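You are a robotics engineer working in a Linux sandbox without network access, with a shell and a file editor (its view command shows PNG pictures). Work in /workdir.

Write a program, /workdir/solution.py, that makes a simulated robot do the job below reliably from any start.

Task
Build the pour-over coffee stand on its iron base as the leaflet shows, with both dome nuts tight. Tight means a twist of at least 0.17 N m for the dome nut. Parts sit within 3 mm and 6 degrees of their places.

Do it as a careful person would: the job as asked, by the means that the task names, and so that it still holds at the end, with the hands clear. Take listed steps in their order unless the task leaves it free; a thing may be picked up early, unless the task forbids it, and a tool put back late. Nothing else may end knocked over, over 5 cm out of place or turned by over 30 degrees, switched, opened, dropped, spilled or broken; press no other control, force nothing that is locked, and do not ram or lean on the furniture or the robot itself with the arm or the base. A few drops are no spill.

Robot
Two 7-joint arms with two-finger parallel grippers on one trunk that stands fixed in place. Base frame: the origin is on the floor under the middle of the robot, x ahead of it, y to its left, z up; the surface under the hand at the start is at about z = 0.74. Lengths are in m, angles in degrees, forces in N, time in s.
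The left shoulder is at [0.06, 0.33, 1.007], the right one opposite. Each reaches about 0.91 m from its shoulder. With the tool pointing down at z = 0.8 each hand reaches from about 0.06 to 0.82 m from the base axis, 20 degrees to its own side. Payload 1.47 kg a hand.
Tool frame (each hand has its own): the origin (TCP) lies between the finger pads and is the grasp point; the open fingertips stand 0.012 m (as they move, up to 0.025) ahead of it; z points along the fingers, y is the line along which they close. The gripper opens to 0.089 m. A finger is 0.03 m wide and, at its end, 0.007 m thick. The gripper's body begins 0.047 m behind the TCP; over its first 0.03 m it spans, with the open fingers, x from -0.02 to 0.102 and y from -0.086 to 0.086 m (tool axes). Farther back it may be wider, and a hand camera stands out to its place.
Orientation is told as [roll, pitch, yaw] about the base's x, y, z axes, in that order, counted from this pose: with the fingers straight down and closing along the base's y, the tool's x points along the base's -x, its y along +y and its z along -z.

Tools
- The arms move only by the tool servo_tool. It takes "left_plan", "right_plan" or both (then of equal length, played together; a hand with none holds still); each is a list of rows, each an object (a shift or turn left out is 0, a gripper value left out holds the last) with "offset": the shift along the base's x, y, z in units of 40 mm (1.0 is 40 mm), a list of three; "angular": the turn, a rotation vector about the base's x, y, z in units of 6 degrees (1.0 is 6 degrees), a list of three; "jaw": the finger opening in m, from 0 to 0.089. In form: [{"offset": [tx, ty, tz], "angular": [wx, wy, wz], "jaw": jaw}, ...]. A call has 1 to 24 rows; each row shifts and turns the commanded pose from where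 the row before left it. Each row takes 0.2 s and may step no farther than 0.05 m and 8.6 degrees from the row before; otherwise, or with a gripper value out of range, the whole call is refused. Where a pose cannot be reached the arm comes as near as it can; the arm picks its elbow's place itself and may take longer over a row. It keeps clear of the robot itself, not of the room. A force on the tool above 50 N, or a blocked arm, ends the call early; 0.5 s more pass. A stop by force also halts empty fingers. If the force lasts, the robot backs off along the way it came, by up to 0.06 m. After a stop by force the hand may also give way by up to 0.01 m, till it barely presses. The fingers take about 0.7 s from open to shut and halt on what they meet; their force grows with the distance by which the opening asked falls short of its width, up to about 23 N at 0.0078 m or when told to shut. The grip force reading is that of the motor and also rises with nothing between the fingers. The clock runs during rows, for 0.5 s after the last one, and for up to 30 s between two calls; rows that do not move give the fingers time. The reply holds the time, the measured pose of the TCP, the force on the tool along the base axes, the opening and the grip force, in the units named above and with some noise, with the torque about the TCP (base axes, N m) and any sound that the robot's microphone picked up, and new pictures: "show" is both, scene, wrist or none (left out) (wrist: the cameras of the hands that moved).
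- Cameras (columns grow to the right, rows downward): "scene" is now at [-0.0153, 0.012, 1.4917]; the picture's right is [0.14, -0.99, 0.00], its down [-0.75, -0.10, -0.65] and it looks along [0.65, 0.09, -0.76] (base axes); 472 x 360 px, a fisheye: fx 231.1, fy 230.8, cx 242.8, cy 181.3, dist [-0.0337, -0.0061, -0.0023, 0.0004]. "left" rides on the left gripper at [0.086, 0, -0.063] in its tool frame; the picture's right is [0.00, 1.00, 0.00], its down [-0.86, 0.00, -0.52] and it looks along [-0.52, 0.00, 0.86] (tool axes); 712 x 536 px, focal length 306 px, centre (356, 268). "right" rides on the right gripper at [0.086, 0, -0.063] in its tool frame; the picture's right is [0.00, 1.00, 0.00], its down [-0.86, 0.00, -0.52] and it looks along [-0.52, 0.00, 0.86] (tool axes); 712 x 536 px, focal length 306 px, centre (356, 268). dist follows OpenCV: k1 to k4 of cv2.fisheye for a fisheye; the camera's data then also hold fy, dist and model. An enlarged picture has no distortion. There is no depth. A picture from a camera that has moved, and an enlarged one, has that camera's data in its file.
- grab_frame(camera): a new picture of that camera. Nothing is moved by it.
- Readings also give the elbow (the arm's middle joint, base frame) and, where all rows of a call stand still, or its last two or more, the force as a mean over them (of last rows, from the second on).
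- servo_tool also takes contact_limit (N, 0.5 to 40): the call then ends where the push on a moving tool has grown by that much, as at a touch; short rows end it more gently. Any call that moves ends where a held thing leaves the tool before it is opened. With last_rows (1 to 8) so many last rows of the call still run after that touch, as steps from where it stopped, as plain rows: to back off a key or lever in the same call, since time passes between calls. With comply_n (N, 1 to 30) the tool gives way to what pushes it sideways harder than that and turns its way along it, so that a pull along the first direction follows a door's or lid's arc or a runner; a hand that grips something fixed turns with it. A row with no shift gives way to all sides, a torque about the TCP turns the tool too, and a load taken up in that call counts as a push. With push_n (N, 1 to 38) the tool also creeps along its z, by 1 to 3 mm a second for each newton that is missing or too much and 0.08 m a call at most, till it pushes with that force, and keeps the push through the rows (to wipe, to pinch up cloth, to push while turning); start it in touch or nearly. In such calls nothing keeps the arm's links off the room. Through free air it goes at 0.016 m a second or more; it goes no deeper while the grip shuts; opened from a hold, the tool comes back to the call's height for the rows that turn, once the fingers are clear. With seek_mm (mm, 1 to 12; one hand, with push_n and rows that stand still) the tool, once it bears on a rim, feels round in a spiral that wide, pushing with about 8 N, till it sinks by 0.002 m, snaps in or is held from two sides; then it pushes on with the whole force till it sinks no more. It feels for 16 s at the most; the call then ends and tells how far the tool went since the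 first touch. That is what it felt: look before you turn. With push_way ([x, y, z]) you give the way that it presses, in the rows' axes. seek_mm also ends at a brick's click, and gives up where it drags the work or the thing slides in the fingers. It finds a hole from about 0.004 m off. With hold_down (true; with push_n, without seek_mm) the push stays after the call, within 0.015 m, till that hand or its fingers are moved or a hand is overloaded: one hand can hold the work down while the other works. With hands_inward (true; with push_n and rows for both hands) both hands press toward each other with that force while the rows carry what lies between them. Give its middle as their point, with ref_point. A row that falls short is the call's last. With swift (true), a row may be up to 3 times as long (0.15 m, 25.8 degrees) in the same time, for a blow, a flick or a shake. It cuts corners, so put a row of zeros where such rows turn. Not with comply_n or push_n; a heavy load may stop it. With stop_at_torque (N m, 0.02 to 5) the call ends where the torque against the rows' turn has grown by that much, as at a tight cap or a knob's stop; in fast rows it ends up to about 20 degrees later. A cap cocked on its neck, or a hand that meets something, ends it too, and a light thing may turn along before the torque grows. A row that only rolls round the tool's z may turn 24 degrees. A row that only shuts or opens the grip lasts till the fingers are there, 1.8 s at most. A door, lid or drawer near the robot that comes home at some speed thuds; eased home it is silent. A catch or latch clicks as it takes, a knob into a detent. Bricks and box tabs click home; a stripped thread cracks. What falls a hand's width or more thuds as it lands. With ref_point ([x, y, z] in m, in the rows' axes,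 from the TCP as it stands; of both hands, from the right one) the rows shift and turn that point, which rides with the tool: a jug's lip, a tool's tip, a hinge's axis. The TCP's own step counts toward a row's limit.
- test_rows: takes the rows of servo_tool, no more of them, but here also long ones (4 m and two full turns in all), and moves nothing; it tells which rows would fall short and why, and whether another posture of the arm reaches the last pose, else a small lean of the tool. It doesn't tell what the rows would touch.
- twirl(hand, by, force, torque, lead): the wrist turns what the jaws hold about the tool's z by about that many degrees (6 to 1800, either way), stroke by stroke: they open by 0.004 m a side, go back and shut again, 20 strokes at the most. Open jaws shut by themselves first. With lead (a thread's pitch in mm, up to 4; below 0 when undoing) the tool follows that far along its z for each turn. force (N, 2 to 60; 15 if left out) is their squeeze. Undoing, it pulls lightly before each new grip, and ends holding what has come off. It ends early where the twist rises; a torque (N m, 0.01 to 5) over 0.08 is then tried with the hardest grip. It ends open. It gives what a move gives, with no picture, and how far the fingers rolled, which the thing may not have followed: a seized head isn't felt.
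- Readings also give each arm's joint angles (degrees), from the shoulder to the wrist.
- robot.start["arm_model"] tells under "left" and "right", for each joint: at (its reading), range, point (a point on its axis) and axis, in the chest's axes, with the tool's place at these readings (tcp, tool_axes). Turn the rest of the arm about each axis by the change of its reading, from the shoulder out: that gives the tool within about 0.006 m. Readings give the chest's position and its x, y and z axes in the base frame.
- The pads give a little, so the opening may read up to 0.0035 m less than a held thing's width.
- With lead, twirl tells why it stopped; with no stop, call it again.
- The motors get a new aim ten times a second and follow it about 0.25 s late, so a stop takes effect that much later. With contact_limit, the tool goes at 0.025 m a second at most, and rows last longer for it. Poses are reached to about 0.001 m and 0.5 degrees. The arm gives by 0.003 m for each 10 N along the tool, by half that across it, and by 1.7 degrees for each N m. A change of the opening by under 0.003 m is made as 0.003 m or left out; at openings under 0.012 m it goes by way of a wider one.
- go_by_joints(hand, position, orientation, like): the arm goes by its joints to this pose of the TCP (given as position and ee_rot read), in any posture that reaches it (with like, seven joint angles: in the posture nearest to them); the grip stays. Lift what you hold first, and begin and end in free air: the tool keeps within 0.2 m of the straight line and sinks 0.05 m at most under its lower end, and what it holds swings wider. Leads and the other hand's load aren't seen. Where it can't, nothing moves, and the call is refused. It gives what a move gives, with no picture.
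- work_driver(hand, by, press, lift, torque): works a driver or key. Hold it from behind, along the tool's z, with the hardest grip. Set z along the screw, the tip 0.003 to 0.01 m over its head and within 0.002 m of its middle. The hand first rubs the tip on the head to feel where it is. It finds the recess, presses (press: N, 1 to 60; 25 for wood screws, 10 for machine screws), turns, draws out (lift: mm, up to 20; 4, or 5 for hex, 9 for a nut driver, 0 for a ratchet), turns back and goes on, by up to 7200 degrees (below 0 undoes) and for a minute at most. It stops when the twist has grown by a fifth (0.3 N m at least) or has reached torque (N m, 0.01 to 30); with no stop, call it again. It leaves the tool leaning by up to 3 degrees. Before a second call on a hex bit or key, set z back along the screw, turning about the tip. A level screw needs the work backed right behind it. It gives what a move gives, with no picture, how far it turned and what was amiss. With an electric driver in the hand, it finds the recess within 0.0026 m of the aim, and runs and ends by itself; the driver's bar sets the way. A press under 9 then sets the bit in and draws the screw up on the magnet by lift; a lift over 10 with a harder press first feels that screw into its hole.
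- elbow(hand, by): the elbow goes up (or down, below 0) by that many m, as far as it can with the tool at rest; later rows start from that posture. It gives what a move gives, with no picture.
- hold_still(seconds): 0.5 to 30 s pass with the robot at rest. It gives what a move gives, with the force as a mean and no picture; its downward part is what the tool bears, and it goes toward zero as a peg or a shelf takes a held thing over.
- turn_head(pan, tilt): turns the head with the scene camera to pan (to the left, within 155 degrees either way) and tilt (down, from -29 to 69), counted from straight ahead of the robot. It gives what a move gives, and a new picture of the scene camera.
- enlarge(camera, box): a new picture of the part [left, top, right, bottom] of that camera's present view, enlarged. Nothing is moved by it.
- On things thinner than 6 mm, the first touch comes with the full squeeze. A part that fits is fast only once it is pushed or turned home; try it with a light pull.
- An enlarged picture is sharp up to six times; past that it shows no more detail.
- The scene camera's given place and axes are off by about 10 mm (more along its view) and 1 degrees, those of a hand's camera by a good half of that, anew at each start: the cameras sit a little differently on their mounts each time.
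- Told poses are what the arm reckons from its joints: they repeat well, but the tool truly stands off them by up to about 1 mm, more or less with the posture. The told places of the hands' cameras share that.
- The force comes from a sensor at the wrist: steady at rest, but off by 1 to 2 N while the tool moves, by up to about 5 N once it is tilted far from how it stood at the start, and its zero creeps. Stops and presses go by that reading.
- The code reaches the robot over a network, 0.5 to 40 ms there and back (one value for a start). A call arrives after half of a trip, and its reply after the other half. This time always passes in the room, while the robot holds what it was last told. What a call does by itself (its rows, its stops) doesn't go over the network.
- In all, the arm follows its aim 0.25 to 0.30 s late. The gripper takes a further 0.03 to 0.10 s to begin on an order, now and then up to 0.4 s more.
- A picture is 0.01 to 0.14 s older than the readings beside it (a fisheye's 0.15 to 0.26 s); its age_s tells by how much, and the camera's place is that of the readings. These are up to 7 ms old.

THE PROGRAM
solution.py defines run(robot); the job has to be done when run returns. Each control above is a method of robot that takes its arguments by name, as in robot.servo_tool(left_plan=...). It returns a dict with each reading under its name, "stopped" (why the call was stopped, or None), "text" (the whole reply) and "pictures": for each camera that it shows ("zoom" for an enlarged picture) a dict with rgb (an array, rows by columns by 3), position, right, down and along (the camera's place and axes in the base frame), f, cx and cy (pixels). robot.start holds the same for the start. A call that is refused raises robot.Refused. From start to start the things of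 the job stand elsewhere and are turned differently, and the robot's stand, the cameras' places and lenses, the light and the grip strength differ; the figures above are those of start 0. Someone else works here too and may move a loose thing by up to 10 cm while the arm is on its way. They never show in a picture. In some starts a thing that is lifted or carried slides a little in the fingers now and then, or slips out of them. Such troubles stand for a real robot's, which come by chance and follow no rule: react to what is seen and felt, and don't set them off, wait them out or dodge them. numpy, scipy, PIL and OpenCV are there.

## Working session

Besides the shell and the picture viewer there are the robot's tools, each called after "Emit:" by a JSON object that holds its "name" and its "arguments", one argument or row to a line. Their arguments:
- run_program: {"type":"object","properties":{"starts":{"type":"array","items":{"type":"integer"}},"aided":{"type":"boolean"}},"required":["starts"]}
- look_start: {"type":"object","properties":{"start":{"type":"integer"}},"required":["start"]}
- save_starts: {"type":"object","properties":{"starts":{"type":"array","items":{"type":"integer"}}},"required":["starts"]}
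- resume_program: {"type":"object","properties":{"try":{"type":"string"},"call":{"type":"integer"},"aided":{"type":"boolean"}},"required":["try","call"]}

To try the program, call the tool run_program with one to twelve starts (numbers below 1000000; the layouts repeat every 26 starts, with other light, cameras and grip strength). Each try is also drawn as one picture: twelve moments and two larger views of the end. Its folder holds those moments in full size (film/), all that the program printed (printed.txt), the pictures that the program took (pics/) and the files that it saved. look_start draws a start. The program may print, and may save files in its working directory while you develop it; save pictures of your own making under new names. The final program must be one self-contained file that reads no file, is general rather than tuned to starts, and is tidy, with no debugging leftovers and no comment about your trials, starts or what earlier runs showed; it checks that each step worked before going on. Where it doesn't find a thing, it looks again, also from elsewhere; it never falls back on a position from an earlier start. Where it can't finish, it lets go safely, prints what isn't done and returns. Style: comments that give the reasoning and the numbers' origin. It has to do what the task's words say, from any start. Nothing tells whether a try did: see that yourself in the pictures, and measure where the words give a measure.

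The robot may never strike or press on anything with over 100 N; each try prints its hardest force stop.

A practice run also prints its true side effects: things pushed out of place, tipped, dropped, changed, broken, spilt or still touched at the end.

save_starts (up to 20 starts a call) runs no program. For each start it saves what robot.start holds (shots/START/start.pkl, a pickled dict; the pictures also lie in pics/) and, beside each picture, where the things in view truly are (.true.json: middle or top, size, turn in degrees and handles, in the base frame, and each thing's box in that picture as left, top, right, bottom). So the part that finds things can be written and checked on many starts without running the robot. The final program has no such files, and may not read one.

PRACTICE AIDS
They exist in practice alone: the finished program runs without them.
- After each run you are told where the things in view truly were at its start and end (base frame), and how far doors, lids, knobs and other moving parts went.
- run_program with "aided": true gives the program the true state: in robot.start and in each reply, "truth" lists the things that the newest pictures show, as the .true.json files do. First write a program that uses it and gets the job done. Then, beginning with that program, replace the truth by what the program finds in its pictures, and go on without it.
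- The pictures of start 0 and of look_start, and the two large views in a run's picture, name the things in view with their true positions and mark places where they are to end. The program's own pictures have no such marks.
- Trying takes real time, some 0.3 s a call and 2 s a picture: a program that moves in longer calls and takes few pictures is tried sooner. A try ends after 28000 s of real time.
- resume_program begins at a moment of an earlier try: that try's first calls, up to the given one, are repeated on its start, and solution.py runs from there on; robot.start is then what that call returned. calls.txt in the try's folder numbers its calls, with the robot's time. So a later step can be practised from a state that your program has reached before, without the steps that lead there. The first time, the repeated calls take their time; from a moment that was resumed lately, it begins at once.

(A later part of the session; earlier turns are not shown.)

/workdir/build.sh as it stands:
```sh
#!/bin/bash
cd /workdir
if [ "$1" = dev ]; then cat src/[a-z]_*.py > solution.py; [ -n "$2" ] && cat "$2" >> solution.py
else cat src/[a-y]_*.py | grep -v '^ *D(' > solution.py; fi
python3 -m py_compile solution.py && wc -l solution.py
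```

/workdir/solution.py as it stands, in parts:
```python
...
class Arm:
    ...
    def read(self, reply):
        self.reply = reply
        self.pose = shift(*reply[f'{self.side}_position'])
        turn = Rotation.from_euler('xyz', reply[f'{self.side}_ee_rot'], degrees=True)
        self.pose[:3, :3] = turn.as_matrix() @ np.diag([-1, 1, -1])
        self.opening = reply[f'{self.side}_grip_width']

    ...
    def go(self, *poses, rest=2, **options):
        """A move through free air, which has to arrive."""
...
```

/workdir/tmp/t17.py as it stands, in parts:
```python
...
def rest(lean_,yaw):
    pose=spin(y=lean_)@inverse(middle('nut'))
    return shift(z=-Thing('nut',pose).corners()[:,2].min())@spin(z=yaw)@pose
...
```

Emit:
{"name": "run_program", "arguments": {
  "starts": [183109,216166,227185,238204],
  "aided": true
}}

```text
start 183109: the program ran to its end; ended at 838 s after 395 calls; force stops 0; side effects: none; picture: runs/057_start183109/film.png
truly, at the start (base frame, m): iron stand base middle [0.659, -0.037, 0.759], turned -95.0 degrees; walnut post middle [0.778, 0.051, 0.814], turned -94.0 degrees; walnut post middle [0.774, -0.009, 0.814], turned -94.0 degrees; glass beaker middle [0.63, 0.198, 0.786], turned 29.0 degrees; brass bridge middle [0.521, -0.021, 0.758], turned -100.0 degrees; teal dripper middle [0.597, -0.234, 0.773], turned -171.0 degrees; mesh filter middle [0.756, -0.209, 0.772], turned -84.0 degrees; dome nut middle [0.497, 0.24, 0.75], turned -30.0 degrees; dome nut middle [0.39, 0.062, 0.75], turned -130.0 degrees; crank grip middle [0.565, -0.338, 0.758], turned -90.0 degrees; crank nut middle [0.645, -0.328, 0.749], turned -90.0 degrees; mill crank middle [0.565, -0.441, 0.751], turned -90.0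 degrees; crank spacer middle [0.645, -0.385, 0.744], turned -90.0 degrees; grind setting ring middle [0.645, -0.45, 0.75], turned -90.0 degrees; spoked bearing ring middle [0.725, -0.348, 0.75], turned -90.0 degrees; bridge rest middle [0.521, -0.021, 0.747], turned -100.0 degrees
truly, at the end (base frame, m): iron stand base middle [0.658, -0.037, 0.759], turned -95.0 degrees; walnut post middle [0.665, 0.039, 0.82], turned -97.0 degrees; walnut post middle [0.652, -0.112, 0.82], turned -96.0 degrees; glass beaker middle [0.659, -0.037, 0.8], turned -20.0 degrees; brass bridge middle [0.659, -0.037, 0.87], turned -95.0 degrees; teal dripper middle [0.659, -0.036, 0.895], turned -160.0 degrees; mesh filter middle [0.66, -0.037, 0.91], turned -75.0 degrees; dome nut middle [0.665, 0.039, 0.884], turned -12.0 degrees; dome nut middle [0.652, -0.112, 0.884], turned 172.0 degrees; brown carton back bottom flap middle [0.436, 0.62, 0.751], turned to 0.0 degrees (shut 90.0, open 0.0); brown carton front bottom flap middle [0.436, 0.76, 0.742], turned to 0.0 degrees (shut 90.0, open 0.0); brown carton back wall middle [0.525, 0.62, 0.751], turned to 178.0 degrees (shut 90.0, open 0.0); brown carton left bottom flap middle [0.44, 0.79, 0.748], turned to 0.0 degrees (shut 90.0, open 0.0); ring burr middle [0.56, -0.678, 0.75], turned -90.0 degrees; brown carton left wall middle [0.525, 0.79, 0.748], turned to 2.0 degrees (shut 90.0, open 0.0); brown carton back top flap middle [0.614, 0.62, 0.751], turned to 0.0 degrees (shut 90.0, open 0.0)
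truly, parts that move: brown carton back bottom flap turns from 90 (shut) to 0 (open) degrees: 0 at the start, 0 to 0 on the way, 0 at the end; brown carton right bottom flap turns from 90 (shut) to 0 (open) degrees: -0 at the start, -0 to -0 on the way, -0 at the end; brown carton front bottom flap turns from 90 (shut) to 0 (open) degrees: 0 at the start, 0 to 0 on the way, 0 at the end; brown carton back wall turns from 90 (shut) to 0 (open) degrees: 178 at the start, 178 to 178 on the way, 178 at the end; brown carton left bottom flap turns from 90 (shut) to 0 (open) degrees: 0 at the start, 0 to 0 on the way, 0 at the end; brown carton right wall turns from 90 (shut) to 0 (open) degrees: 2 at the start, 2 to 2 on the way, 2 at the end; brown carton right top flap turns from 90 (shut) to 0 (open) degrees: -0 at the start, -0 to -0 on the way, -0 at the end; brown carton back top flap turns from 90 (shut) to 0 (open) degrees: 0 at the start, 0 to 0 on the way, 0 at the end
Fitting the nut: a part slipped out of the right hand.
The stand is built.

start 216166: the program ran to its end; ended at 885 s after 407 calls; force stops 0; side effects: none; picture: runs/057_start216166/film.png
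truly, at the start (base frame, m): iron stand base middle [0.67, 0.042, 0.759], turned -88.0 degrees; walnut post middle [0.773, 0.021, 0.814], turned -95.0 degrees; walnut post middle [0.768, -0.039, 0.814], turned -95.0 degrees; glass beaker middle [0.402, 0.164, 0.786], turned -125.0 degrees; brass bridge middle [0.505, 0.039, 0.758], turned -92.0 degrees; teal dripper middle [0.508, -0.164, 0.773], turned 64.0 degrees; mesh filter middle [0.692, -0.145, 0.772], turned -97.0 degrees; dome nut middle [0.565, 0.223, 0.75], turned 71.0 degrees; dome nut middle [0.676, 0.2, 0.75], turned -177.0 degrees; bridge rest middle [0.505, 0.039, 0.747], turned -92.0 degrees; crank grip middle [0.565, -0.288, 0.758], turned -90.0 degrees; crank nut middle [0.645, -0.278, 0.749], turned -90.0 degrees; crank spacer middle [0.645, -0.335, 0.744], turned -90.0 degrees; mill crank middle [0.565, -0.391, 0.751], turned -90.0 degrees; red tape gun middle [0.569, 0.454, 0.769], turned 10.0 degrees; spoked bearing ring middle [0.725, -0.298, 0.75], turned -90.0 degrees
truly, at the end (base frame, m): iron stand base middle [0.67, 0.042, 0.759], turned -88.0 degrees; walnut post middle [0.673, -0.034, 0.82], turned -90.0 degrees; walnut post middle [0.668, 0.118, 0.82], turned 180.0 degrees; glass beaker middle [0.67, 0.043, 0.8], turned -153.0 degrees; brass bridge middle [0.67, 0.042, 0.87], turned -88.0 degrees; teal dripper middle [0.67, 0.042, 0.895], turned 97.0 degrees; mesh filter middle [0.67, 0.042, 0.91], turned -83.0 degrees; dome nut middle [0.673, -0.034, 0.884], turned 19.0 degrees; dome nut middle [0.668, 0.118, 0.884], turned 73.0 degrees; brown carton back bottom flap middle [0.436, 0.67, 0.751], turned to 0.0 degrees (shut 90.0, open 0.0); brown carton back wall middle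 [0.525, 0.67, 0.751], turned to 178.0 degrees (shut 90.0, open 0.0); brown carton front bottom flap middle [0.436, 0.81, 0.742], turned to 0.0 degrees (shut 90.0, open 0.0); ring burr middle [0.56, -0.628, 0.75], turned -90.0 degrees; brown carton left bottom flap middle [0.44, 0.84, 0.748], turned to 0.0 degrees (shut 90.0, open 0.0); grounds drawer middle [0.597, -0.725, 0.762], turned -90.0 degrees; red tape gun middle [0.569, 0.454, 0.769], turned 10.0 degrees
truly, parts that move: brown carton back bottom flap turns from 90 (shut) to 0 (open) degrees: 0 at the start, 0 to 0 on the way, 0 at the end; brown carton right bottom flap turns from 90 (shut) to 0 (open) degrees: -0 at the start, -0 to -0 on the way, -0 at the end; brown carton back wall turns from 90 (shut) to 0 (open) degrees: 178 at the start, 178 to 178 on the way, 178 at the end; brown carton right wall turns from 90 (shut) to 0 (open) degrees: 2 at the start, 2 to 2 on the way, 2 at the end; brown carton front bottom flap turns from 90 (shut) to 0 (open) degrees: 0 at the start, 0 to 0 on the way, 0 at the end; brown carton left bottom flap turns from 90 (shut) to 0 (open) degrees: 0 at the start, 0 to 0 on the way, 0 at the end; brown carton back top flap turns from 90 (shut) to 0 (open) degrees: 0 at the start, 0 to 0 on the way, 0 at the end; brown carton left wall turns from 90 (shut) to 0 (open) degrees: 2 at the start, 2 to 2 on the way, 2 at the end
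Fitting the filter: the filter is not where it was.
The stand is built.

start 227185: the program ran to its end; ended at 870 s after 388 calls; force stops 0; side effects: none; picture: runs/057_start227185/film.png
truly, at the start (base frame, m): iron stand base middle [0.659, -0.032, 0.759], turned -98.0 degrees; walnut post middle [0.773, -0.002, 0.814], turned -94.0 degrees; walnut post middle [0.769, -0.062, 0.814], turned -94.0 degrees; glass beaker middle [0.637, 0.175, 0.786], turned -141.0 degrees; brass bridge middle [0.528, -0.051, 0.758], turned -87.0 degrees; teal dripper middle [0.609, -0.239, 0.773], turned -19.0 degrees; mesh filter middle [0.734, -0.21, 0.772], turned -89.0 degrees; dome nut middle [0.73, 0.234, 0.75], turned -173.0 degrees; dome nut middle [0.454, -0.192, 0.75], turned -74.0 degrees; bridge rest middle [0.528, -0.051, 0.747], turned -87.0 degrees; crank grip middle [0.565, -0.338, 0.758], turned -90.0 degrees; red tape gun middle [0.569, 0.404, 0.769], turned 10.0 degrees; mill crank middle [0.565, -0.441, 0.751], turned -90.0 degrees; crank nut middle [0.645, -0.328, 0.749], turned -90.0 degrees; crank spacer middle [0.645, -0.385, 0.744], turned -90.0 degrees; post holder middle [0.771, -0.032, 0.756], turned -94.0 degrees
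truly, at the end (base frame, m): iron stand base middle [0.659, -0.032, 0.759], turned -98.0 degrees; walnut post middle [0.649, -0.107, 0.82], turned -99.0 degrees; walnut post middle [0.669, 0.043, 0.82], turned 171.0 degrees; glass beaker middle [0.659, -0.032, 0.8], turned -157.0 degrees; brass bridge middle [0.659, -0.032, 0.87], turned -97.0 degrees; teal dripper middle [0.658, -0.032, 0.895], turned 33.0 degrees; mesh filter middle [0.658, -0.032, 0.91], turned -70.0 degrees; dome nut middle [0.669, 0.043, 0.884], turned -168.0 degrees; dome nut middle [0.649, -0.107, 0.884], turned -85.0 degrees; brown carton back bottom flap middle [0.436, 0.62, 0.751], turned to 0.0 degrees (shut 90.0, open 0.0); brown carton front bottom flap middle [0.436, 0.76, 0.742], turned to 0.0 degrees (shut 90.0, open 0.0); brown carton back wall middle [0.525, 0.62, 0.751], turned to 178.0 degrees (shut 90.0, open 0.0); brown carton left bottom flap middle [0.44, 0.79, 0.748], turned to 0.0 degrees (shut 90.0, open 0.0); ring burr middle [0.56, -0.678, 0.75], turned -90.0 degrees; brown carton left wall middle [0.525, 0.79, 0.748], turned to 2.0 degrees (shut 90.0, open 0.0); brown carton back top flap middle [0.614, 0.62, 0.751], turned to 0.0 degrees (shut 90.0, open 0.0)
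truly, parts that move: brown carton back bottom flap turns from 90 (shut) to 0 (open) degrees: 0 at the start, 0 to 0 on the way, 0 at the end; brown carton right bottom flap turns from 90 (shut) to 0 (open) degrees: -0 at the start, -0 to -0 on the way, -0 at the end; brown carton front bottom flap turns from 90 (shut) to 0 (open) degrees: 0 at the start, 0 to 0 on the way, 0 at the end; brown carton back wall turns from 90 (shut) to 0 (open) degrees: 178 at the start, 178 to 178 on the way, 178 at the end; brown carton left bottom flap turns from 90 (shut) to 0 (open) degrees: 0 at the start, 0 to 0 on the way, 0 at the end; brown carton right wall turns from 90 (shut) to 0 (open) degrees: 2 at the start, 2 to 2 on the way, 2 at the end; brown carton left wall turns from 90 (shut) to 0 (open) degrees: 2 at the start, 2 to 2 on the way, 2 at the end; brown carton back top flap turns from 90 (shut) to 0 (open) degrees: 0 at the start, 0 to 0 on the way, 0 at the end
Fitting the beaker: the beaker is not where it was.
The stand is built.

start 238204: the program ran to its end; ended at 889 s after 416 calls; force stops 0; side effects: none; picture: runs/057_start238204/film.png
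truly, at the start (base frame, m): iron stand base middle [0.661, 0.067, 0.759], turned -86.0 degrees; walnut post middle [0.768, 0.113, 0.814], turned -91.0 degrees; walnut post middle [0.767, 0.053, 0.814], turned -91.0 degrees; glass beaker middle [0.739, 0.266, 0.786], turned -27.0 degrees; brass bridge middle [0.539, -0.003, 0.758], turned -98.0 degrees; teal dripper middle [0.55, -0.172, 0.773], turned 19.0 degrees; mesh filter middle [0.7, -0.122, 0.772], turned -98.0 degrees; dome nut middle [0.44, 0.054, 0.75], turned 83.0 degrees; dome nut middle [0.537, 0.155, 0.75], turned -53.0 degrees; bridge rest middle [0.539, -0.003, 0.747], turned -98.0 degrees; crank grip middle [0.565, -0.288, 0.758], turned -90.0 degrees; crank nut middle [0.645, -0.278, 0.749], turned -90.0 degrees; crank spacer middle [0.645, -0.335, 0.744], turned -90.0 degrees; mill crank middle [0.565, -0.391, 0.751], turned -90.0 degrees; spoked bearing ring middle [0.725, -0.298, 0.75], turned -90.0 degrees; grind setting ring middle [0.645, -0.4, 0.75], turned -90.0 degrees
truly, at the end (base frame, m): iron stand base middle [0.661, 0.067, 0.759], turned -86.0 degrees; walnut post middle [0.667, -0.009, 0.82], turned -87.0 degrees; walnut post middle [0.655, 0.142, 0.82], turned -88.0 degrees; glass beaker middle [0.662, 0.066, 0.8], turned -85.0 degrees; brass bridge middle [0.661, 0.067, 0.87], turned -86.0 degrees; teal dripper middle [0.661, 0.067, 0.895], turned 24.0 degrees; mesh filter middle [0.66, 0.066, 0.91], turned -106.0 degrees; dome nut middle [0.667, -0.009, 0.884], turned 49.0 degrees; dome nut middle [0.656, 0.142, 0.884], turned -172.0 degrees; brown carton back bottom flap middle [0.436, 0.67, 0.751], turned to 0.0 degrees (shut 90.0, open 0.0); brown carton back wall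 middle [0.525, 0.67, 0.751], turned to 178.0 degrees (shut 90.0, open 0.0); brown carton front bottom flap middle [0.436, 0.81, 0.742], turned to 0.0 degrees (shut 90.0, open 0.0); ring burr middle [0.56, -0.628, 0.75], turned -90.0 degrees; brown carton left bottom flap middle [0.44, 0.84, 0.748], turned to 0.0 degrees (shut 90.0, open 0.0); grounds drawer middle [0.597, -0.725, 0.762], turned -90.0 degrees; brown carton back top flap middle [0.614, 0.67, 0.751], turned to 0.0 degrees (shut 90.0, open 0.0)
truly, parts that move: brown carton back bottom flap turns from 90 (shut) to 0 (open) degrees: 0 at the start, 0 to 0 on the way, 0 at the end; brown carton back wall turns from 90 (shut) to 0 (open) degrees: 178 at the start, 178 to 178 on the way, 178 at the end; brown carton front bottom flap turns from 90 (shut) to 0 (open) degrees: 0 at the start, 0 to 0 on the way, 0 at the end; brown carton left bottom flap turns from 90 (shut) to 0 (open) degrees: 0 at the start, 0 to 0 on the way, 0 at the end; brown carton back top flap turns from 90 (shut) to 0 (open) degrees: 0 at the start, 0 to 0 on the way, 0 at the end; brown carton right top flap turns from 90 (shut) to 0 (open) degrees: -0 at the start, -0 to -0 on the way, -0 at the end; brown carton right bottom flap turns from 90 (shut) to 0 (open) degrees: -0 at the start, -0 to -0 on the way, -0 at the end; brown carton right wall turns from 90 (shut) to 0 (open) degrees: 2 at the start, 2 to 2 on the way, 2 at the end
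Fitting the nut: a part slipped out of the left hand.
Fitting the nut: the nut does not rest as it seemed from afar.
The stand is built.
```

```bash
cd /workdir && cp final_v6.py solution.py; python3 - <<'E'
import re,glob,numpy as np
sw=[];go=[]
for f in glob.glob('runs/057_*/log.txt'):
    L=open(f).read().split('\n')
    for i,l in enumerate(L):
        m=re.match(r'  SWUNG \[(.*)\]',l)
        if m: sw.append([float(x) for x in m[1].split()])
        m=re.match(r'  GONE (\d) \[(.*)\] ?(\w*)',l)
        if m:
            v=[float(x) for x in m[2].split()]
            if m[1]!='0': go.append(v)
            if m[3]: print(f[5:21],L[i-1][:110],'|',l,'| then',L[i+2][:40])
for n,a in(('swing',sw),('go',go)):
    a=np.array(a); h=np.hypot(a[:,0],a[:,1]); print(n,len(a),np.round(np.percentile(h,[50,90,99,100]),2),np.round(np.percentile(np.linalg.norm(a,axis=1),[50,90,99,100]),2))
E
grep -h "  left \|TROUBLE" runs/057_*/log.txt | cut -c1-70 | paste -sd' ' | fold -w 230
```

```text
swing 224 [0.32 0.54 0.72 1.17] [0.41 0.64 0.84 1.32]
go 135 [0.4  0.75 1.13 1.22] [0.57 0.93 1.29 1.39]
  left True True 0.9 [ 0.72 -0.19]   left True True 0.62 [0.78 0.08]   left True True 1.42 [ 0.42 -0.68]   left True True 0.49 [ 0.37 -0.09] TROUBLE a part slipped out of the right hand   left True True 7.27 [0.49 0.2 ]   left Tru
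e True 7.32 [0.53 0.08]   left True True -0.04 [0.46 0.17]   left True True -1.31 [0.14 0.04]   left True True 0.01 [-0.21  0.41]   left True True 1.2 [0.98 0.58]   left True True 1.03 [-0.28 -0.07]   left True True 0.62 [ 0.53 -0
.19]   left True True 6.85 [ 0.96 -0.55]   left True True 7.02 [ 0.12 -0.  ]   left True True -0.34 [ 0.4  -0.29] TROUBLE the filter is not where it was   left True True -0.52 [ 0.98 -0.45]   left True True 0.07 [ 0.79 -0.23]   le
ft True True 0.85 [ 1.33 -0.29] TROUBLE the beaker is not where it was   left True True 0.76 [ 0.28 -0.21]   left True True 0.84 [ 0.29 -0.36]   left True True 6.45 [1.19 0.84]   left True True 7.63 [ 1.11 -0.42]   left True True 
-0.39 [-0.65  0.19]   left True True -0.46 [0.99 1.06]   left True True 0.77 [1.43 0.11]   left True True 2.29 [ 1.18 -0.34]   left True True 1.31 [ 1.02 -1.08]   left True True 1.57 [0.83 0.27]   left True True 6.86 [0.79 0.03] T
ROUBLE a part slipped out of the left hand TROUBLE the nut does not rest as it seemed from afar   left True True 7.07 [0.61 0.07]   left True True 1.91 [-0.1   0.89]   left True True -0.95 [-0.04 -0.08]
```

```bash
cd /workdir && ./build.sh && cp solution.py final_v7.py && diff final_v6.py final_v7.py; grep -nE "D\(|_fmt|truth|open\(|pickle" solution.py; awk 'length>120' solution.py | wc -l; grep -niE "trial|earlier run|start [0-9]|tried|debug" solution.py; python3 -m pyflakes solution.py 2>&1 | head; python3 -c "
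s=[300000+26*(411*i)+( (i*7)%26 - 300000%26) for i in range(26)]
print(s,[x%26 for x in s])"
```

```text
1630 solution.py
607a608,609
>             # It arrives still swaying by millimetres; only at rest does it tell whether it got there.
>             self.settle()
648,649c650,653
<             # The arm sags by up to 2.5 mm, and without rows of rest it is still on its way.
<             if short < (3 if rest else 6) * MM and apart(self.aim, poses[-1]) < MM:
---
>             # The arm sags by up to 2.5 mm, and without rows of rest it is still on its way. At rest it
>             # is good to 1 mm sideways; more means that the robot counts from another pose than aim.
>             astray = apart(self.aim, poses[-1]) > MM or (rest and apart(self.pose, poses[-1]) > 1.5 * MM)
>             if short < (3 if rest else 6) * MM and not astray:
905d908
<         arm.settle()
1330d1332
<             arm.settle()
0
1530:            # The hand's model is generous and the approach ends at a touch, so a tight plan is still tried.
python3.13: No module named pyflakes
[299988, 310681, 321374, 332067, 342734, 353427, 364120, 374813, 385480, 396173, 406866, 417559, 428226, 438919, 449612, 460279, 470972, 481665, 492358, 503025, 513718, 524411, 535104, 545771, 556464, 567157] [0, 7, 14, 21, 2, 9, 16, 23, 4, 11, 18, 25, 6, 13, 20, 1, 8, 15, 22, 3, 10, 17, 24, 5, 12, 19]
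```

Emit:
{"name": "run_program", "arguments": {
  "starts": [299988,310681,321374,332067,342734,353427]
}}

```text
start 299988: the program ran to its end; ended at 845 s after 371 calls; force stops 0; side effects: none; picture: runs/058_start299988/film.png
truly, at the start (base frame, m): iron stand base middle [0.67, 0.043, 0.759], turned -90.0 degrees; walnut post middle [0.772, 0.072, 0.814], turned -86.0 degrees; walnut post middle [0.776, 0.012, 0.814], turned -86.0 degrees; glass beaker middle [0.444, 0.188, 0.786], turned -141.0 degrees; brass bridge middle [0.554, 0.095, 0.758], turned -89.0 degrees; teal dripper middle [0.614, -0.131, 0.773], turned 18.0 degrees; mesh filter middle [0.739, -0.156, 0.772], turned -85.0 degrees; dome nut middle [0.717, 0.225, 0.75], turned 173.0 degrees; dome nut middle [0.694, 0.174, 0.75], turned -122.0 degrees; crank grip middle [0.565, -0.288, 0.758], turned -90.0 degrees; crank nut middle [0.645, -0.278, 0.749], turned -90.0 degrees; bridge rest middle [0.554, 0.095, 0.747], turned -89.0 degrees; crank spacer middle [0.645, -0.335, 0.744], turned -90.0 degrees; mill crank middle [0.565, -0.391, 0.751], turned -90.0 degrees; red tape gun middle [0.569, 0.454, 0.769], turned 10.0 degrees; spoked bearing ring middle [0.725, -0.298, 0.75], turned -90.0 degrees
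truly, at the end (base frame, m): iron stand base middle [0.67, 0.043, 0.759], turned -90.0 degrees; walnut post middle [0.669, 0.119, 0.82], turned -92.0 degrees; walnut post middle [0.67, -0.033, 0.82], turned -91.0 degrees; glass beaker middle [0.67, 0.043, 0.8], turned 173.0 degrees; brass bridge middle [0.669, 0.042, 0.87], turned -89.0 degrees; teal dripper middle [0.669, 0.042, 0.895], turned 50.0 degrees; mesh filter middle [0.668, 0.043, 0.91], turned -100.0 degrees; dome nut middle [0.67, -0.033, 0.884], turned 75.0 degrees; dome nut middle [0.669, 0.119, 0.884], turned 125.0 degrees; brown carton back bottom flap middle [0.436, 0.67, 0.751], turned to 0.0 degrees (shut 90.0, open 0.0); brown carton back wall middle [0.525, 0.67, 0.751], turned to 178.0 degrees (shut 90.0, open 0.0); brown carton front bottom flap middle [0.436, 0.81, 0.742], turned to 0.0 degrees (shut 90.0, open 0.0); ring burr middle [0.56, -0.628, 0.75], turned -90.0 degrees; brown carton left bottom flap middle [0.44, 0.84, 0.748], turned to 0.0 degrees (shut 90.0, open 0.0); grounds drawer middle [0.597, -0.725, 0.762], turned -90.0 degrees; brown carton back top flap middle [0.614, 0.67, 0.751], turned to 0.0 degrees (shut 90.0, open 0.0)
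truly, parts that move: brown carton back bottom flap turns from 90 (shut) to 0 (open) degrees: 0 at the start, 0 to 0 on the way, 0 at the end; brown carton right bottom flap turns from 90 (shut) to 0 (open) degrees: -0 at the start, -0 to -0 on the way, -0 at the end; brown carton back wall turns from 90 (shut) to 0 (open) degrees: 178 at the start, 178 to 178 on the way, 178 at the end; brown carton right wall turns from 90 (shut) to 0 (open) degrees: 2 at the start, 2 to 2 on the way, 2 at the end; brown carton front bottom flap turns from 90 (shut) to 0 (open) degrees: 0 at the start, 0 to 0 on the way, 0 at the end; brown carton left bottom flap turns from 90 (shut) to 0 (open) degrees: 0 at the start, 0 to 0 on the way, 0 at the end; brown carton back top flap turns from 90 (shut) to 0 (open) degrees: 0 at the start, 0 to 0 on the way, 0 at the end; brown carton left wall turns from 90 (shut) to 0 (open) degrees: 2 at the start, 2 to 2 on the way, 2 at the end
The stand is built.

start 310681: the program ran to its end; ended at 764 s after 328 calls; force stops 0; side effects: none; picture: runs/058_start310681/film.png
truly, at the start (base frame, m): iron stand base middle [0.663, 0.022, 0.759], turned -86.0 degrees; walnut post middle [0.763, 0.017, 0.814], turned -90.0 degrees; walnut post middle [0.763, -0.043, 0.814], turned -90.0 degrees; glass beaker middle [0.491, 0.196, 0.786], turned -43.0 degrees; brass bridge middle [0.553, 0.031, 0.758], turned -89.0 degrees; teal dripper middle [0.609, -0.163, 0.773], turned -144.0 degrees; mesh filter middle [0.751, -0.197, 0.772], turned -102.0 degrees; dome nut middle [0.449, 0.073, 0.75], turned -108.0 degrees; dome nut middle [0.393, 0.169, 0.75], turned -114.0 degrees; bridge rest middle [0.553, 0.031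, 0.747], turned -89.0 degrees; crank grip middle [0.565, -0.288, 0.758], turned -90.0 degrees; red tape gun middle [0.569, 0.454, 0.769], turned 10.0 degrees
truly, at the end (base frame, m): iron stand base middle [0.663, 0.022, 0.759], turned -86.0 degrees; walnut post middle [0.658, 0.098, 0.82], turned -88.0 degrees; walnut post middle [0.668, -0.053, 0.82], turned -88.0 degrees; glass beaker middle [0.663, 0.022, 0.8], turned -86.0 degrees; brass bridge middle [0.663, 0.022, 0.87], turned -86.0 degrees; teal dripper middle [0.662, 0.022, 0.895], turned -125.0 degrees; mesh filter middle [0.662, 0.023, 0.91], turned -83.0 degrees; dome nut middle [0.668, -0.053, 0.884], turned -156.0 degrees; dome nut middle [0.658, 0.098, 0.884], turned -131.0 degrees; brown carton back bottom flap middle [0.436, 0.67, 0.751], turned to 0.0 degrees (shut 90.0, open 0.0); brown carton back wall middle [0.525, 0.67, 0.751], turned to 178.0 degrees (shut 90.0, open 0.0); brown carton front bottom flap middle [0.436, 0.81, 0.742], turned to 0.0 degrees (shut 90.0, open 0.0); ring burr middle [0.56, -0.628, 0.75], turned -90.0 degrees; brown carton left bottom flap middle [0.44, 0.84, 0.748], turned to 0.0 degrees (shut 90.0, open 0.0); grounds drawer middle [0.597, -0.725, 0.762], turned -90.0 degrees; brown carton back top flap middle [0.614, 0.67, 0.751], turned to 0.0 degrees (shut 90.0, open 0.0)
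truly, parts that move: brown carton back bottom flap turns from 90 (shut) to 0 (open) degrees: 0 at the start, 0 to 0 on the way, 0 at the end; brown carton right bottom flap turns from 90 (shut) to 0 (open) degrees: -0 at the start, -0 to -0 on the way, -0 at the end; brown carton back wall turns from 90 (shut) to 0 (open) degrees: 178 at the start, 178 to 178 on the way, 178 at the end; brown carton right wall turns from 90 (shut) to 0 (open) degrees: 2 at the start, 2 to 2 on the way, 2 at the end; brown carton front bottom flap turns from 90 (shut) to 0 (open) degrees: 0 at the start, 0 to 0 on the way, 0 at the end; brown carton left bottom flap turns from 90 (shut) to 0 (open) degrees: 0 at the start, 0 to 0 on the way, 0 at the end; brown carton back top flap turns from 90 (shut) to 0 (open) degrees: 0 at the start, 0 to 0 on the way, 0 at the end
The stand is built.

start 321374: the program ran to its end; ended at 851 s after 387 calls; force stops 0; side effects: none; picture: runs/058_start321374/film.png
truly, at the start (base frame, m): iron stand base middle [0.649, 0.029, 0.759], turned -87.0 degrees; walnut post middle [0.748, 0.012, 0.814], turned -86.0 degrees; walnut post middle [0.753, -0.048, 0.814], turned -86.0 degrees; glass beaker middle [0.406, 0.176, 0.786], turned -4.0 degrees; brass bridge middle [0.538, -0.017, 0.758], turned -90.0 degrees; teal dripper middle [0.595, -0.192, 0.773], turned 95.0 degrees; mesh filter middle [0.732, -0.183, 0.772], turned -27.0 degrees; dome nut middle [0.544, 0.144, 0.75], turned -16.0 degrees; dome nut middle [0.478, 0.226, 0.75], turned -170.0 degrees; crank grip middle [0.565, -0.288, 0.758], turned -90.0 degrees; crank nut middle [0.645, -0.278, 0.749], turned -90.0 degrees; bridge rest middle [0.538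, -0.017, 0.747], turned -90.0 degrees; mill crank middle [0.565, -0.391, 0.751], turned -90.0 degrees; crank spacer middle [0.645, -0.335, 0.744], turned -90.0 degrees; grind setting ring middle [0.645, -0.4, 0.75], turned -90.0 degrees; spoked bearing ring middle [0.725, -0.298, 0.75], turned -90.0 degrees
truly, at the end (base frame, m): iron stand base middle [0.649, 0.029, 0.759], turned -88.0 degrees; walnut post middle [0.645, 0.105, 0.82], turned 0.0 degrees; walnut post middle [0.652, -0.047, 0.82], turned -89.0 degrees; glass beaker middle [0.649, 0.029, 0.8], turned -32.0 degrees; brass bridge middle [0.648, 0.029, 0.87], turned -87.0 degrees; teal dripper middle [0.648, 0.028, 0.895], turned 119.0 degrees; mesh filter middle [0.648, 0.03, 0.91], turned -11.0 degrees; dome nut middle [0.652, -0.047, 0.884], turned -52.0 degrees; dome nut middle [0.645, 0.105, 0.884], turned 169.0 degrees; brown carton back bottom flap middle [0.436, 0.67, 0.751], turned to 0.0 degrees (shut 90.0, open 0.0); brown carton back wall middle [0.525, 0.67, 0.751], turned to 178.0 degrees (shut 90.0, open 0.0); brown carton front bottom flap middle [0.436, 0.81, 0.742], turned to 0.0 degrees (shut 90.0, open 0.0); ring burr middle [0.56, -0.628, 0.75], turned -90.0 degrees; brown carton left bottom flap middle [0.44, 0.84, 0.748], turned to 0.0 degrees (shut 90.0, open 0.0); grounds drawer middle [0.597, -0.725, 0.762], turned -90.0 degrees; brown carton back top flap middle [0.614, 0.67, 0.751], turned to 0.0 degrees (shut 90.0, open 0.0)
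truly, parts that move: brown carton back bottom flap turns from 90 (shut) to 0 (open) degrees: 0 at the start, 0 to 0 on the way, 0 at the end; brown carton back wall turns from 90 (shut) to 0 (open) degrees: 178 at the start, 178 to 178 on the way, 178 at the end; brown carton front bottom flap turns from 90 (shut) to 0 (open) degrees: 0 at the start, 0 to 0 on the way, 0 at the end; brown carton left bottom flap turns from 90 (shut) to 0 (open) degrees: 0 at the start, 0 to 0 on the way, 0 at the end; brown carton back top flap turns from 90 (shut) to 0 (open) degrees: 0 at the start, 0 to 0 on the way, 0 at the end; brown carton right bottom flap turns from 90 (shut) to 0 (open) degrees: -0 at the start, -0 to -0 on the way, -0 at the end; brown carton right wall turns from 90 (shut) to 0 (open) degrees: 2 at the start, 2 to 2 on the way, 2 at the end
Fitting the dripper: the dripper is not where it was.
The stand is built.

start 332067: the program ran to its end; ended at 837 s after 384 calls; force stops 0; side effects: none; picture: runs/058_start332067/film.png
truly, at the start (base frame, m): iron stand base middle [0.66, -0.085, 0.759], turned -90.0 degrees; walnut post middle [0.761, -0.073, 0.814], turned -77.0 degrees; walnut post middle [0.774, -0.132, 0.814], turned -77.0 degrees; glass beaker middle [0.626, 0.084, 0.786], turned -105.0 degrees; brass bridge middle [0.52, -0.082, 0.758], turned -89.0 degrees; teal dripper middle [0.604, -0.263, 0.773], turned -38.0 degrees; mesh filter middle [0.734, -0.279, 0.772], turned -91.0 degrees; dome nut middle [0.541, 0.195, 0.75], turned 158.0 degrees; dome nut middle [0.499, 0.065, 0.75], turned -4.0 degrees; crank grip middle [0.565, -0.388, 0.758], turned -90.0 degrees; crank nut middle [0.645, -0.378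, 0.749], turned -90.0 degrees; mill crank middle [0.565, -0.491, 0.751], turned -90.0 degrees; bridge rest middle [0.52, -0.082, 0.747], turned -89.0 degrees; crank spacer middle [0.645, -0.435, 0.744], turned -90.0 degrees; grind setting ring middle [0.645, -0.5, 0.75], turned -90.0 degrees; spoked bearing ring middle [0.725, -0.398, 0.75], turned -90.0 degrees
truly, at the end (base frame, m): iron stand base middle [0.66, -0.085, 0.759], turned -90.0 degrees; walnut post middle [0.66, -0.161, 0.82], turned -92.0 degrees; walnut post middle [0.66, -0.009, 0.82], turned -92.0 degrees; glass beaker middle [0.661, -0.084, 0.8], turned -105.0 degrees; brass bridge middle [0.66, -0.085, 0.87], turned -90.0 degrees; teal dripper middle [0.66, -0.085, 0.895], turned -53.0 degrees; mesh filter middle [0.66, -0.086, 0.91], turned -50.0 degrees; dome nut middle [0.66, -0.009, 0.884], turned 163.0 degrees; dome nut middle [0.66, -0.161, 0.884], turned -57.0 degrees; brown carton back bottom flap middle [0.436, 0.57, 0.751], turned to 0.0 degrees (shut 90.0, open 0.0); brown carton front bottom flap middle [0.436, 0.71, 0.742], turned to 0.0 degrees (shut 90.0, open 0.0); brown carton left bottom flap middle [0.44, 0.74, 0.748], turned to 0.0 degrees (shut 90.0, open 0.0); brown carton back wall middle [0.525, 0.57, 0.751], turned to 178.0 degrees (shut 90.0, open 0.0); brown carton left wall middle [0.525, 0.74, 0.748], turned to 2.0 degrees (shut 90.0, open 0.0); ring burr middle [0.56, -0.728, 0.75], turned -90.0 degrees; mill crank middle [0.565, -0.491, 0.751], turned -90.0 degrees
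truly, parts that move: brown carton right top flap turns from 90 (shut) to 0 (open) degrees: -0 at the start, -0 to -0 on the way, -0 at the end; brown carton right wall turns from 90 (shut) to 0 (open) degrees: 2 at the start, 2 to 2 on the way, 2 at the end; brown carton back top flap turns from 90 (shut) to 0 (open) degrees: 0 at the start, 0 to 0 on the way, 0 at the end; brown carton back bottom flap turns from 90 (shut) to 0 (open) degrees: 0 at the start, 0 to 0 on the way, 0 at the end; brown carton right bottom flap turns from 90 (shut) to 0 (open) degrees: -0 at the start, -0 to -0 on the way, -0 at the end; brown carton front bottom flap turns from 90 (shut) to 0 (open) degrees: 0 at the start, 0 to 0 on the way, 0 at the end; brown carton left bottom flap turns from 90 (shut) to 0 (open) degrees: 0 at the start, 0 to 0 on the way, 0 at the end; brown carton back wall turns from 90 (shut) to 0 (open) degrees: 178 at the start, 178 to 178 on the way, 178 at the end
Fitting the nut: the nut is not where it was.
The stand is built.

start 342734: the program ran to its end; ended at 836 s after 360 calls; force stops 0; side effects: none; picture: runs/058_start342734/film.png
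truly, at the start (base frame, m): iron stand base middle [0.67, 0.042, 0.759], turned -88.0 degrees; walnut post middle [0.773, 0.021, 0.814], turned -95.0 degrees; walnut post middle [0.768, -0.039, 0.814], turned -95.0 degrees; glass beaker middle [0.402, 0.164, 0.786], turned -125.0 degrees; brass bridge middle [0.505, 0.039, 0.758], turned -92.0 degrees; teal dripper middle [0.508, -0.164, 0.773], turned 64.0 degrees; mesh filter middle [0.692, -0.145, 0.772], turned -97.0 degrees; dome nut middle [0.565, 0.223, 0.75], turned 71.0 degrees; dome nut middle [0.676, 0.2, 0.75], turned -177.0 degrees; crank grip middle [0.565, -0.288, 0.758], turned -90.0 degrees; bridge rest middle [0.505, 0.039, 0.747], turned -92.0 degrees; crank nut middle [0.645, -0.278, 0.749], turned -90.0 degrees; mill crank middle [0.565, -0.391, 0.751], turned -90.0 degrees; crank spacer middle [0.645, -0.335, 0.744], turned -90.0 degrees; grind setting ring middle [0.645, -0.4, 0.75], turned -90.0 degrees; spoked bearing ring middle [0.725, -0.298, 0.75], turned -90.0 degrees
truly, at the end (base frame, m): iron stand base middle [0.67, 0.042, 0.759], turned -88.0 degrees; walnut post middle [0.673, -0.034, 0.82], turned -90.0 degrees; walnut post middle [0.668, 0.118, 0.82], turned -91.0 degrees; glass beaker middle [0.67, 0.042, 0.8], turned -155.0 degrees; brass bridge middle [0.671, 0.042, 0.87], turned -88.0 degrees; teal dripper middle [0.67, 0.043, 0.895], turned 97.0 degrees; mesh filter middle [0.669, 0.043, 0.91], turned -94.0 degrees; dome nut middle [0.673, -0.034, 0.884], turned 20.0 degrees; dome nut middle [0.668, 0.118, 0.884], turned 55.0 degrees; brown carton back bottom flap middle [0.436, 0.67, 0.751], turned to 0.0 degrees (shut 90.0, open 0.0); brown carton back wall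 middle [0.525, 0.67, 0.751], turned to 178.0 degrees (shut 90.0, open 0.0); brown carton front bottom flap middle [0.436, 0.81, 0.742], turned to 0.0 degrees (shut 90.0, open 0.0); ring burr middle [0.56, -0.628, 0.75], turned -90.0 degrees; brown carton left bottom flap middle [0.44, 0.84, 0.748], turned to 0.0 degrees (shut 90.0, open 0.0); grounds drawer middle [0.597, -0.725, 0.762], turned -90.0 degrees; brown carton back top flap middle [0.614, 0.67, 0.751], turned to 0.0 degrees (shut 90.0, open 0.0)
truly, parts that move: brown carton back bottom flap turns from 90 (shut) to 0 (open) degrees: 0 at the start, 0 to 0 on the way, 0 at the end; brown carton right bottom flap turns from 90 (shut) to 0 (open) degrees: -0 at the start, -0 to -0 on the way, -0 at the end; brown carton back wall turns from 90 (shut) to 0 (open) degrees: 178 at the start, 178 to 178 on the way, 178 at the end; brown carton right wall turns from 90 (shut) to 0 (open) degrees: 2 at the start, 2 to 2 on the way, 2 at the end; brown carton front bottom flap turns from 90 (shut) to 0 (open) degrees: 0 at the start, 0 to 0 on the way, 0 at the end; brown carton left bottom flap turns from 90 (shut) to 0 (open) degrees: 0 at the start, 0 to 0 on the way, 0 at the end; brown carton back top flap turns from 90 (shut) to 0 (open) degrees: 0 at the start, 0 to 0 on the way, 0 at the end; brown carton left wall turns from 90 (shut) to 0 (open) degrees: 2 at the start, 2 to 2 on the way, 2 at the end
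The stand is built.

start 353427: the program ran to its end; ended at 906 s after 454 calls; force stops 0; side effects: none; picture: runs/058_start353427/film.png
truly, at the start (base frame, m): iron stand base middle [0.667, 0.114, 0.759], turned -94.0 degrees; walnut post middle [0.774, 0.221, 0.814], turned -91.0 degrees; walnut post middle [0.773, 0.161, 0.814], turned -91.0 degrees; glass beaker middle [0.699, 0.351, 0.786], turned -79.0 degrees; brass bridge middle [0.514, 0.138, 0.758], turned -94.0 degrees; teal dripper middle [0.493, -0.055, 0.773], turned 125.0 degrees; mesh filter middle [0.714, -0.085, 0.772], turned -112.0 degrees; dome nut middle [0.633, 0.253, 0.75], turned -55.0 degrees; dome nut middle [0.419, 0.171, 0.75], turned -53.0 degrees; crank grip middle [0.565, -0.188, 0.758], turned -90.0 degrees; bridge rest middle [0.514, 0.138, 0.747], turned -94.0 degrees; mill crank middle [0.565, -0.291, 0.751], turned -90.0 degrees; crank nut middle [0.645, -0.178, 0.749], turned -90.0 degrees; crank spacer middle [0.645, -0.235, 0.744], turned -90.0 degrees
truly, at the end (base frame, m): iron stand base middle [0.667, 0.114, 0.759], turned -94.0 degrees; walnut post middle [0.662, 0.038, 0.82], turned -95.0 degrees; walnut post middle [0.672, 0.19, 0.82], turned -96.0 degrees; glass beaker middle [0.668, 0.114, 0.8], turned -143.0 degrees; brass bridge middle [0.668, 0.114, 0.87], turned -93.0 degrees; teal dripper middle [0.668, 0.115, 0.895], turned -180.0 degrees; mesh filter middle [0.668, 0.114, 0.91], turned -122.0 degrees; dome nut middle [0.672, 0.19, 0.884], turned -94.0 degrees; dome nut middle [0.662, 0.038, 0.884], turned -86.0 degrees; brown carton back bottom flap middle [0.436, 0.77, 0.751], turned to 0.0 degrees (shut 90.0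, open 0.0); brown carton back wall middle [0.525, 0.77, 0.751], turned to 178.0 degrees (shut 90.0, open 0.0); ring burr middle [0.56, -0.528, 0.75], turned -90.0 degrees; red tape gun middle [0.569, 0.554, 0.769], turned 10.0 degrees; grounds drawer middle [0.597, -0.625, 0.762], turned -90.0 degrees; brown carton front bottom flap middle [0.436, 0.91, 0.742], turned to 0.0 degrees (shut 90.0, open 0.0); brown carton back top flap middle [0.614, 0.77, 0.751], turned to 0.0 degrees (shut 90.0, open 0.0)
truly, parts that move: brown carton back bottom flap turns from 90 (shut) to 0 (open) degrees: 0 at the start, 0 to 0 on the way, 0 at the end; brown carton back wall turns from 90 (shut) to 0 (open) degrees: 178 at the start, 178 to 178 on the way, 178 at the end; brown carton front bottom flap turns from 90 (shut) to 0 (open) degrees: 0 at the start, 0 to 0 on the way, 0 at the end; brown carton back top flap turns from 90 (shut) to 0 (open) degrees: 0 at the start, 0 to 0 on the way, 0 at the end; brown carton right top flap turns from 90 (shut) to 0 (open) degrees: -0 at the start, -0 to -0 on the way, -0 at the end; brown carton right bottom flap turns from 90 (shut) to 0 (open) degrees: -0 at the start, -0 to -0 on the way, -0 at the end; brown carton right wall turns from 90 (shut) to 0 (open) degrees: 2 at the start, 2 to 2 on the way, 2 at the end
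Fitting the nut: a part slipped out of the left hand.
Fitting the nut: the nut is not where it was.
The stand is built.
```

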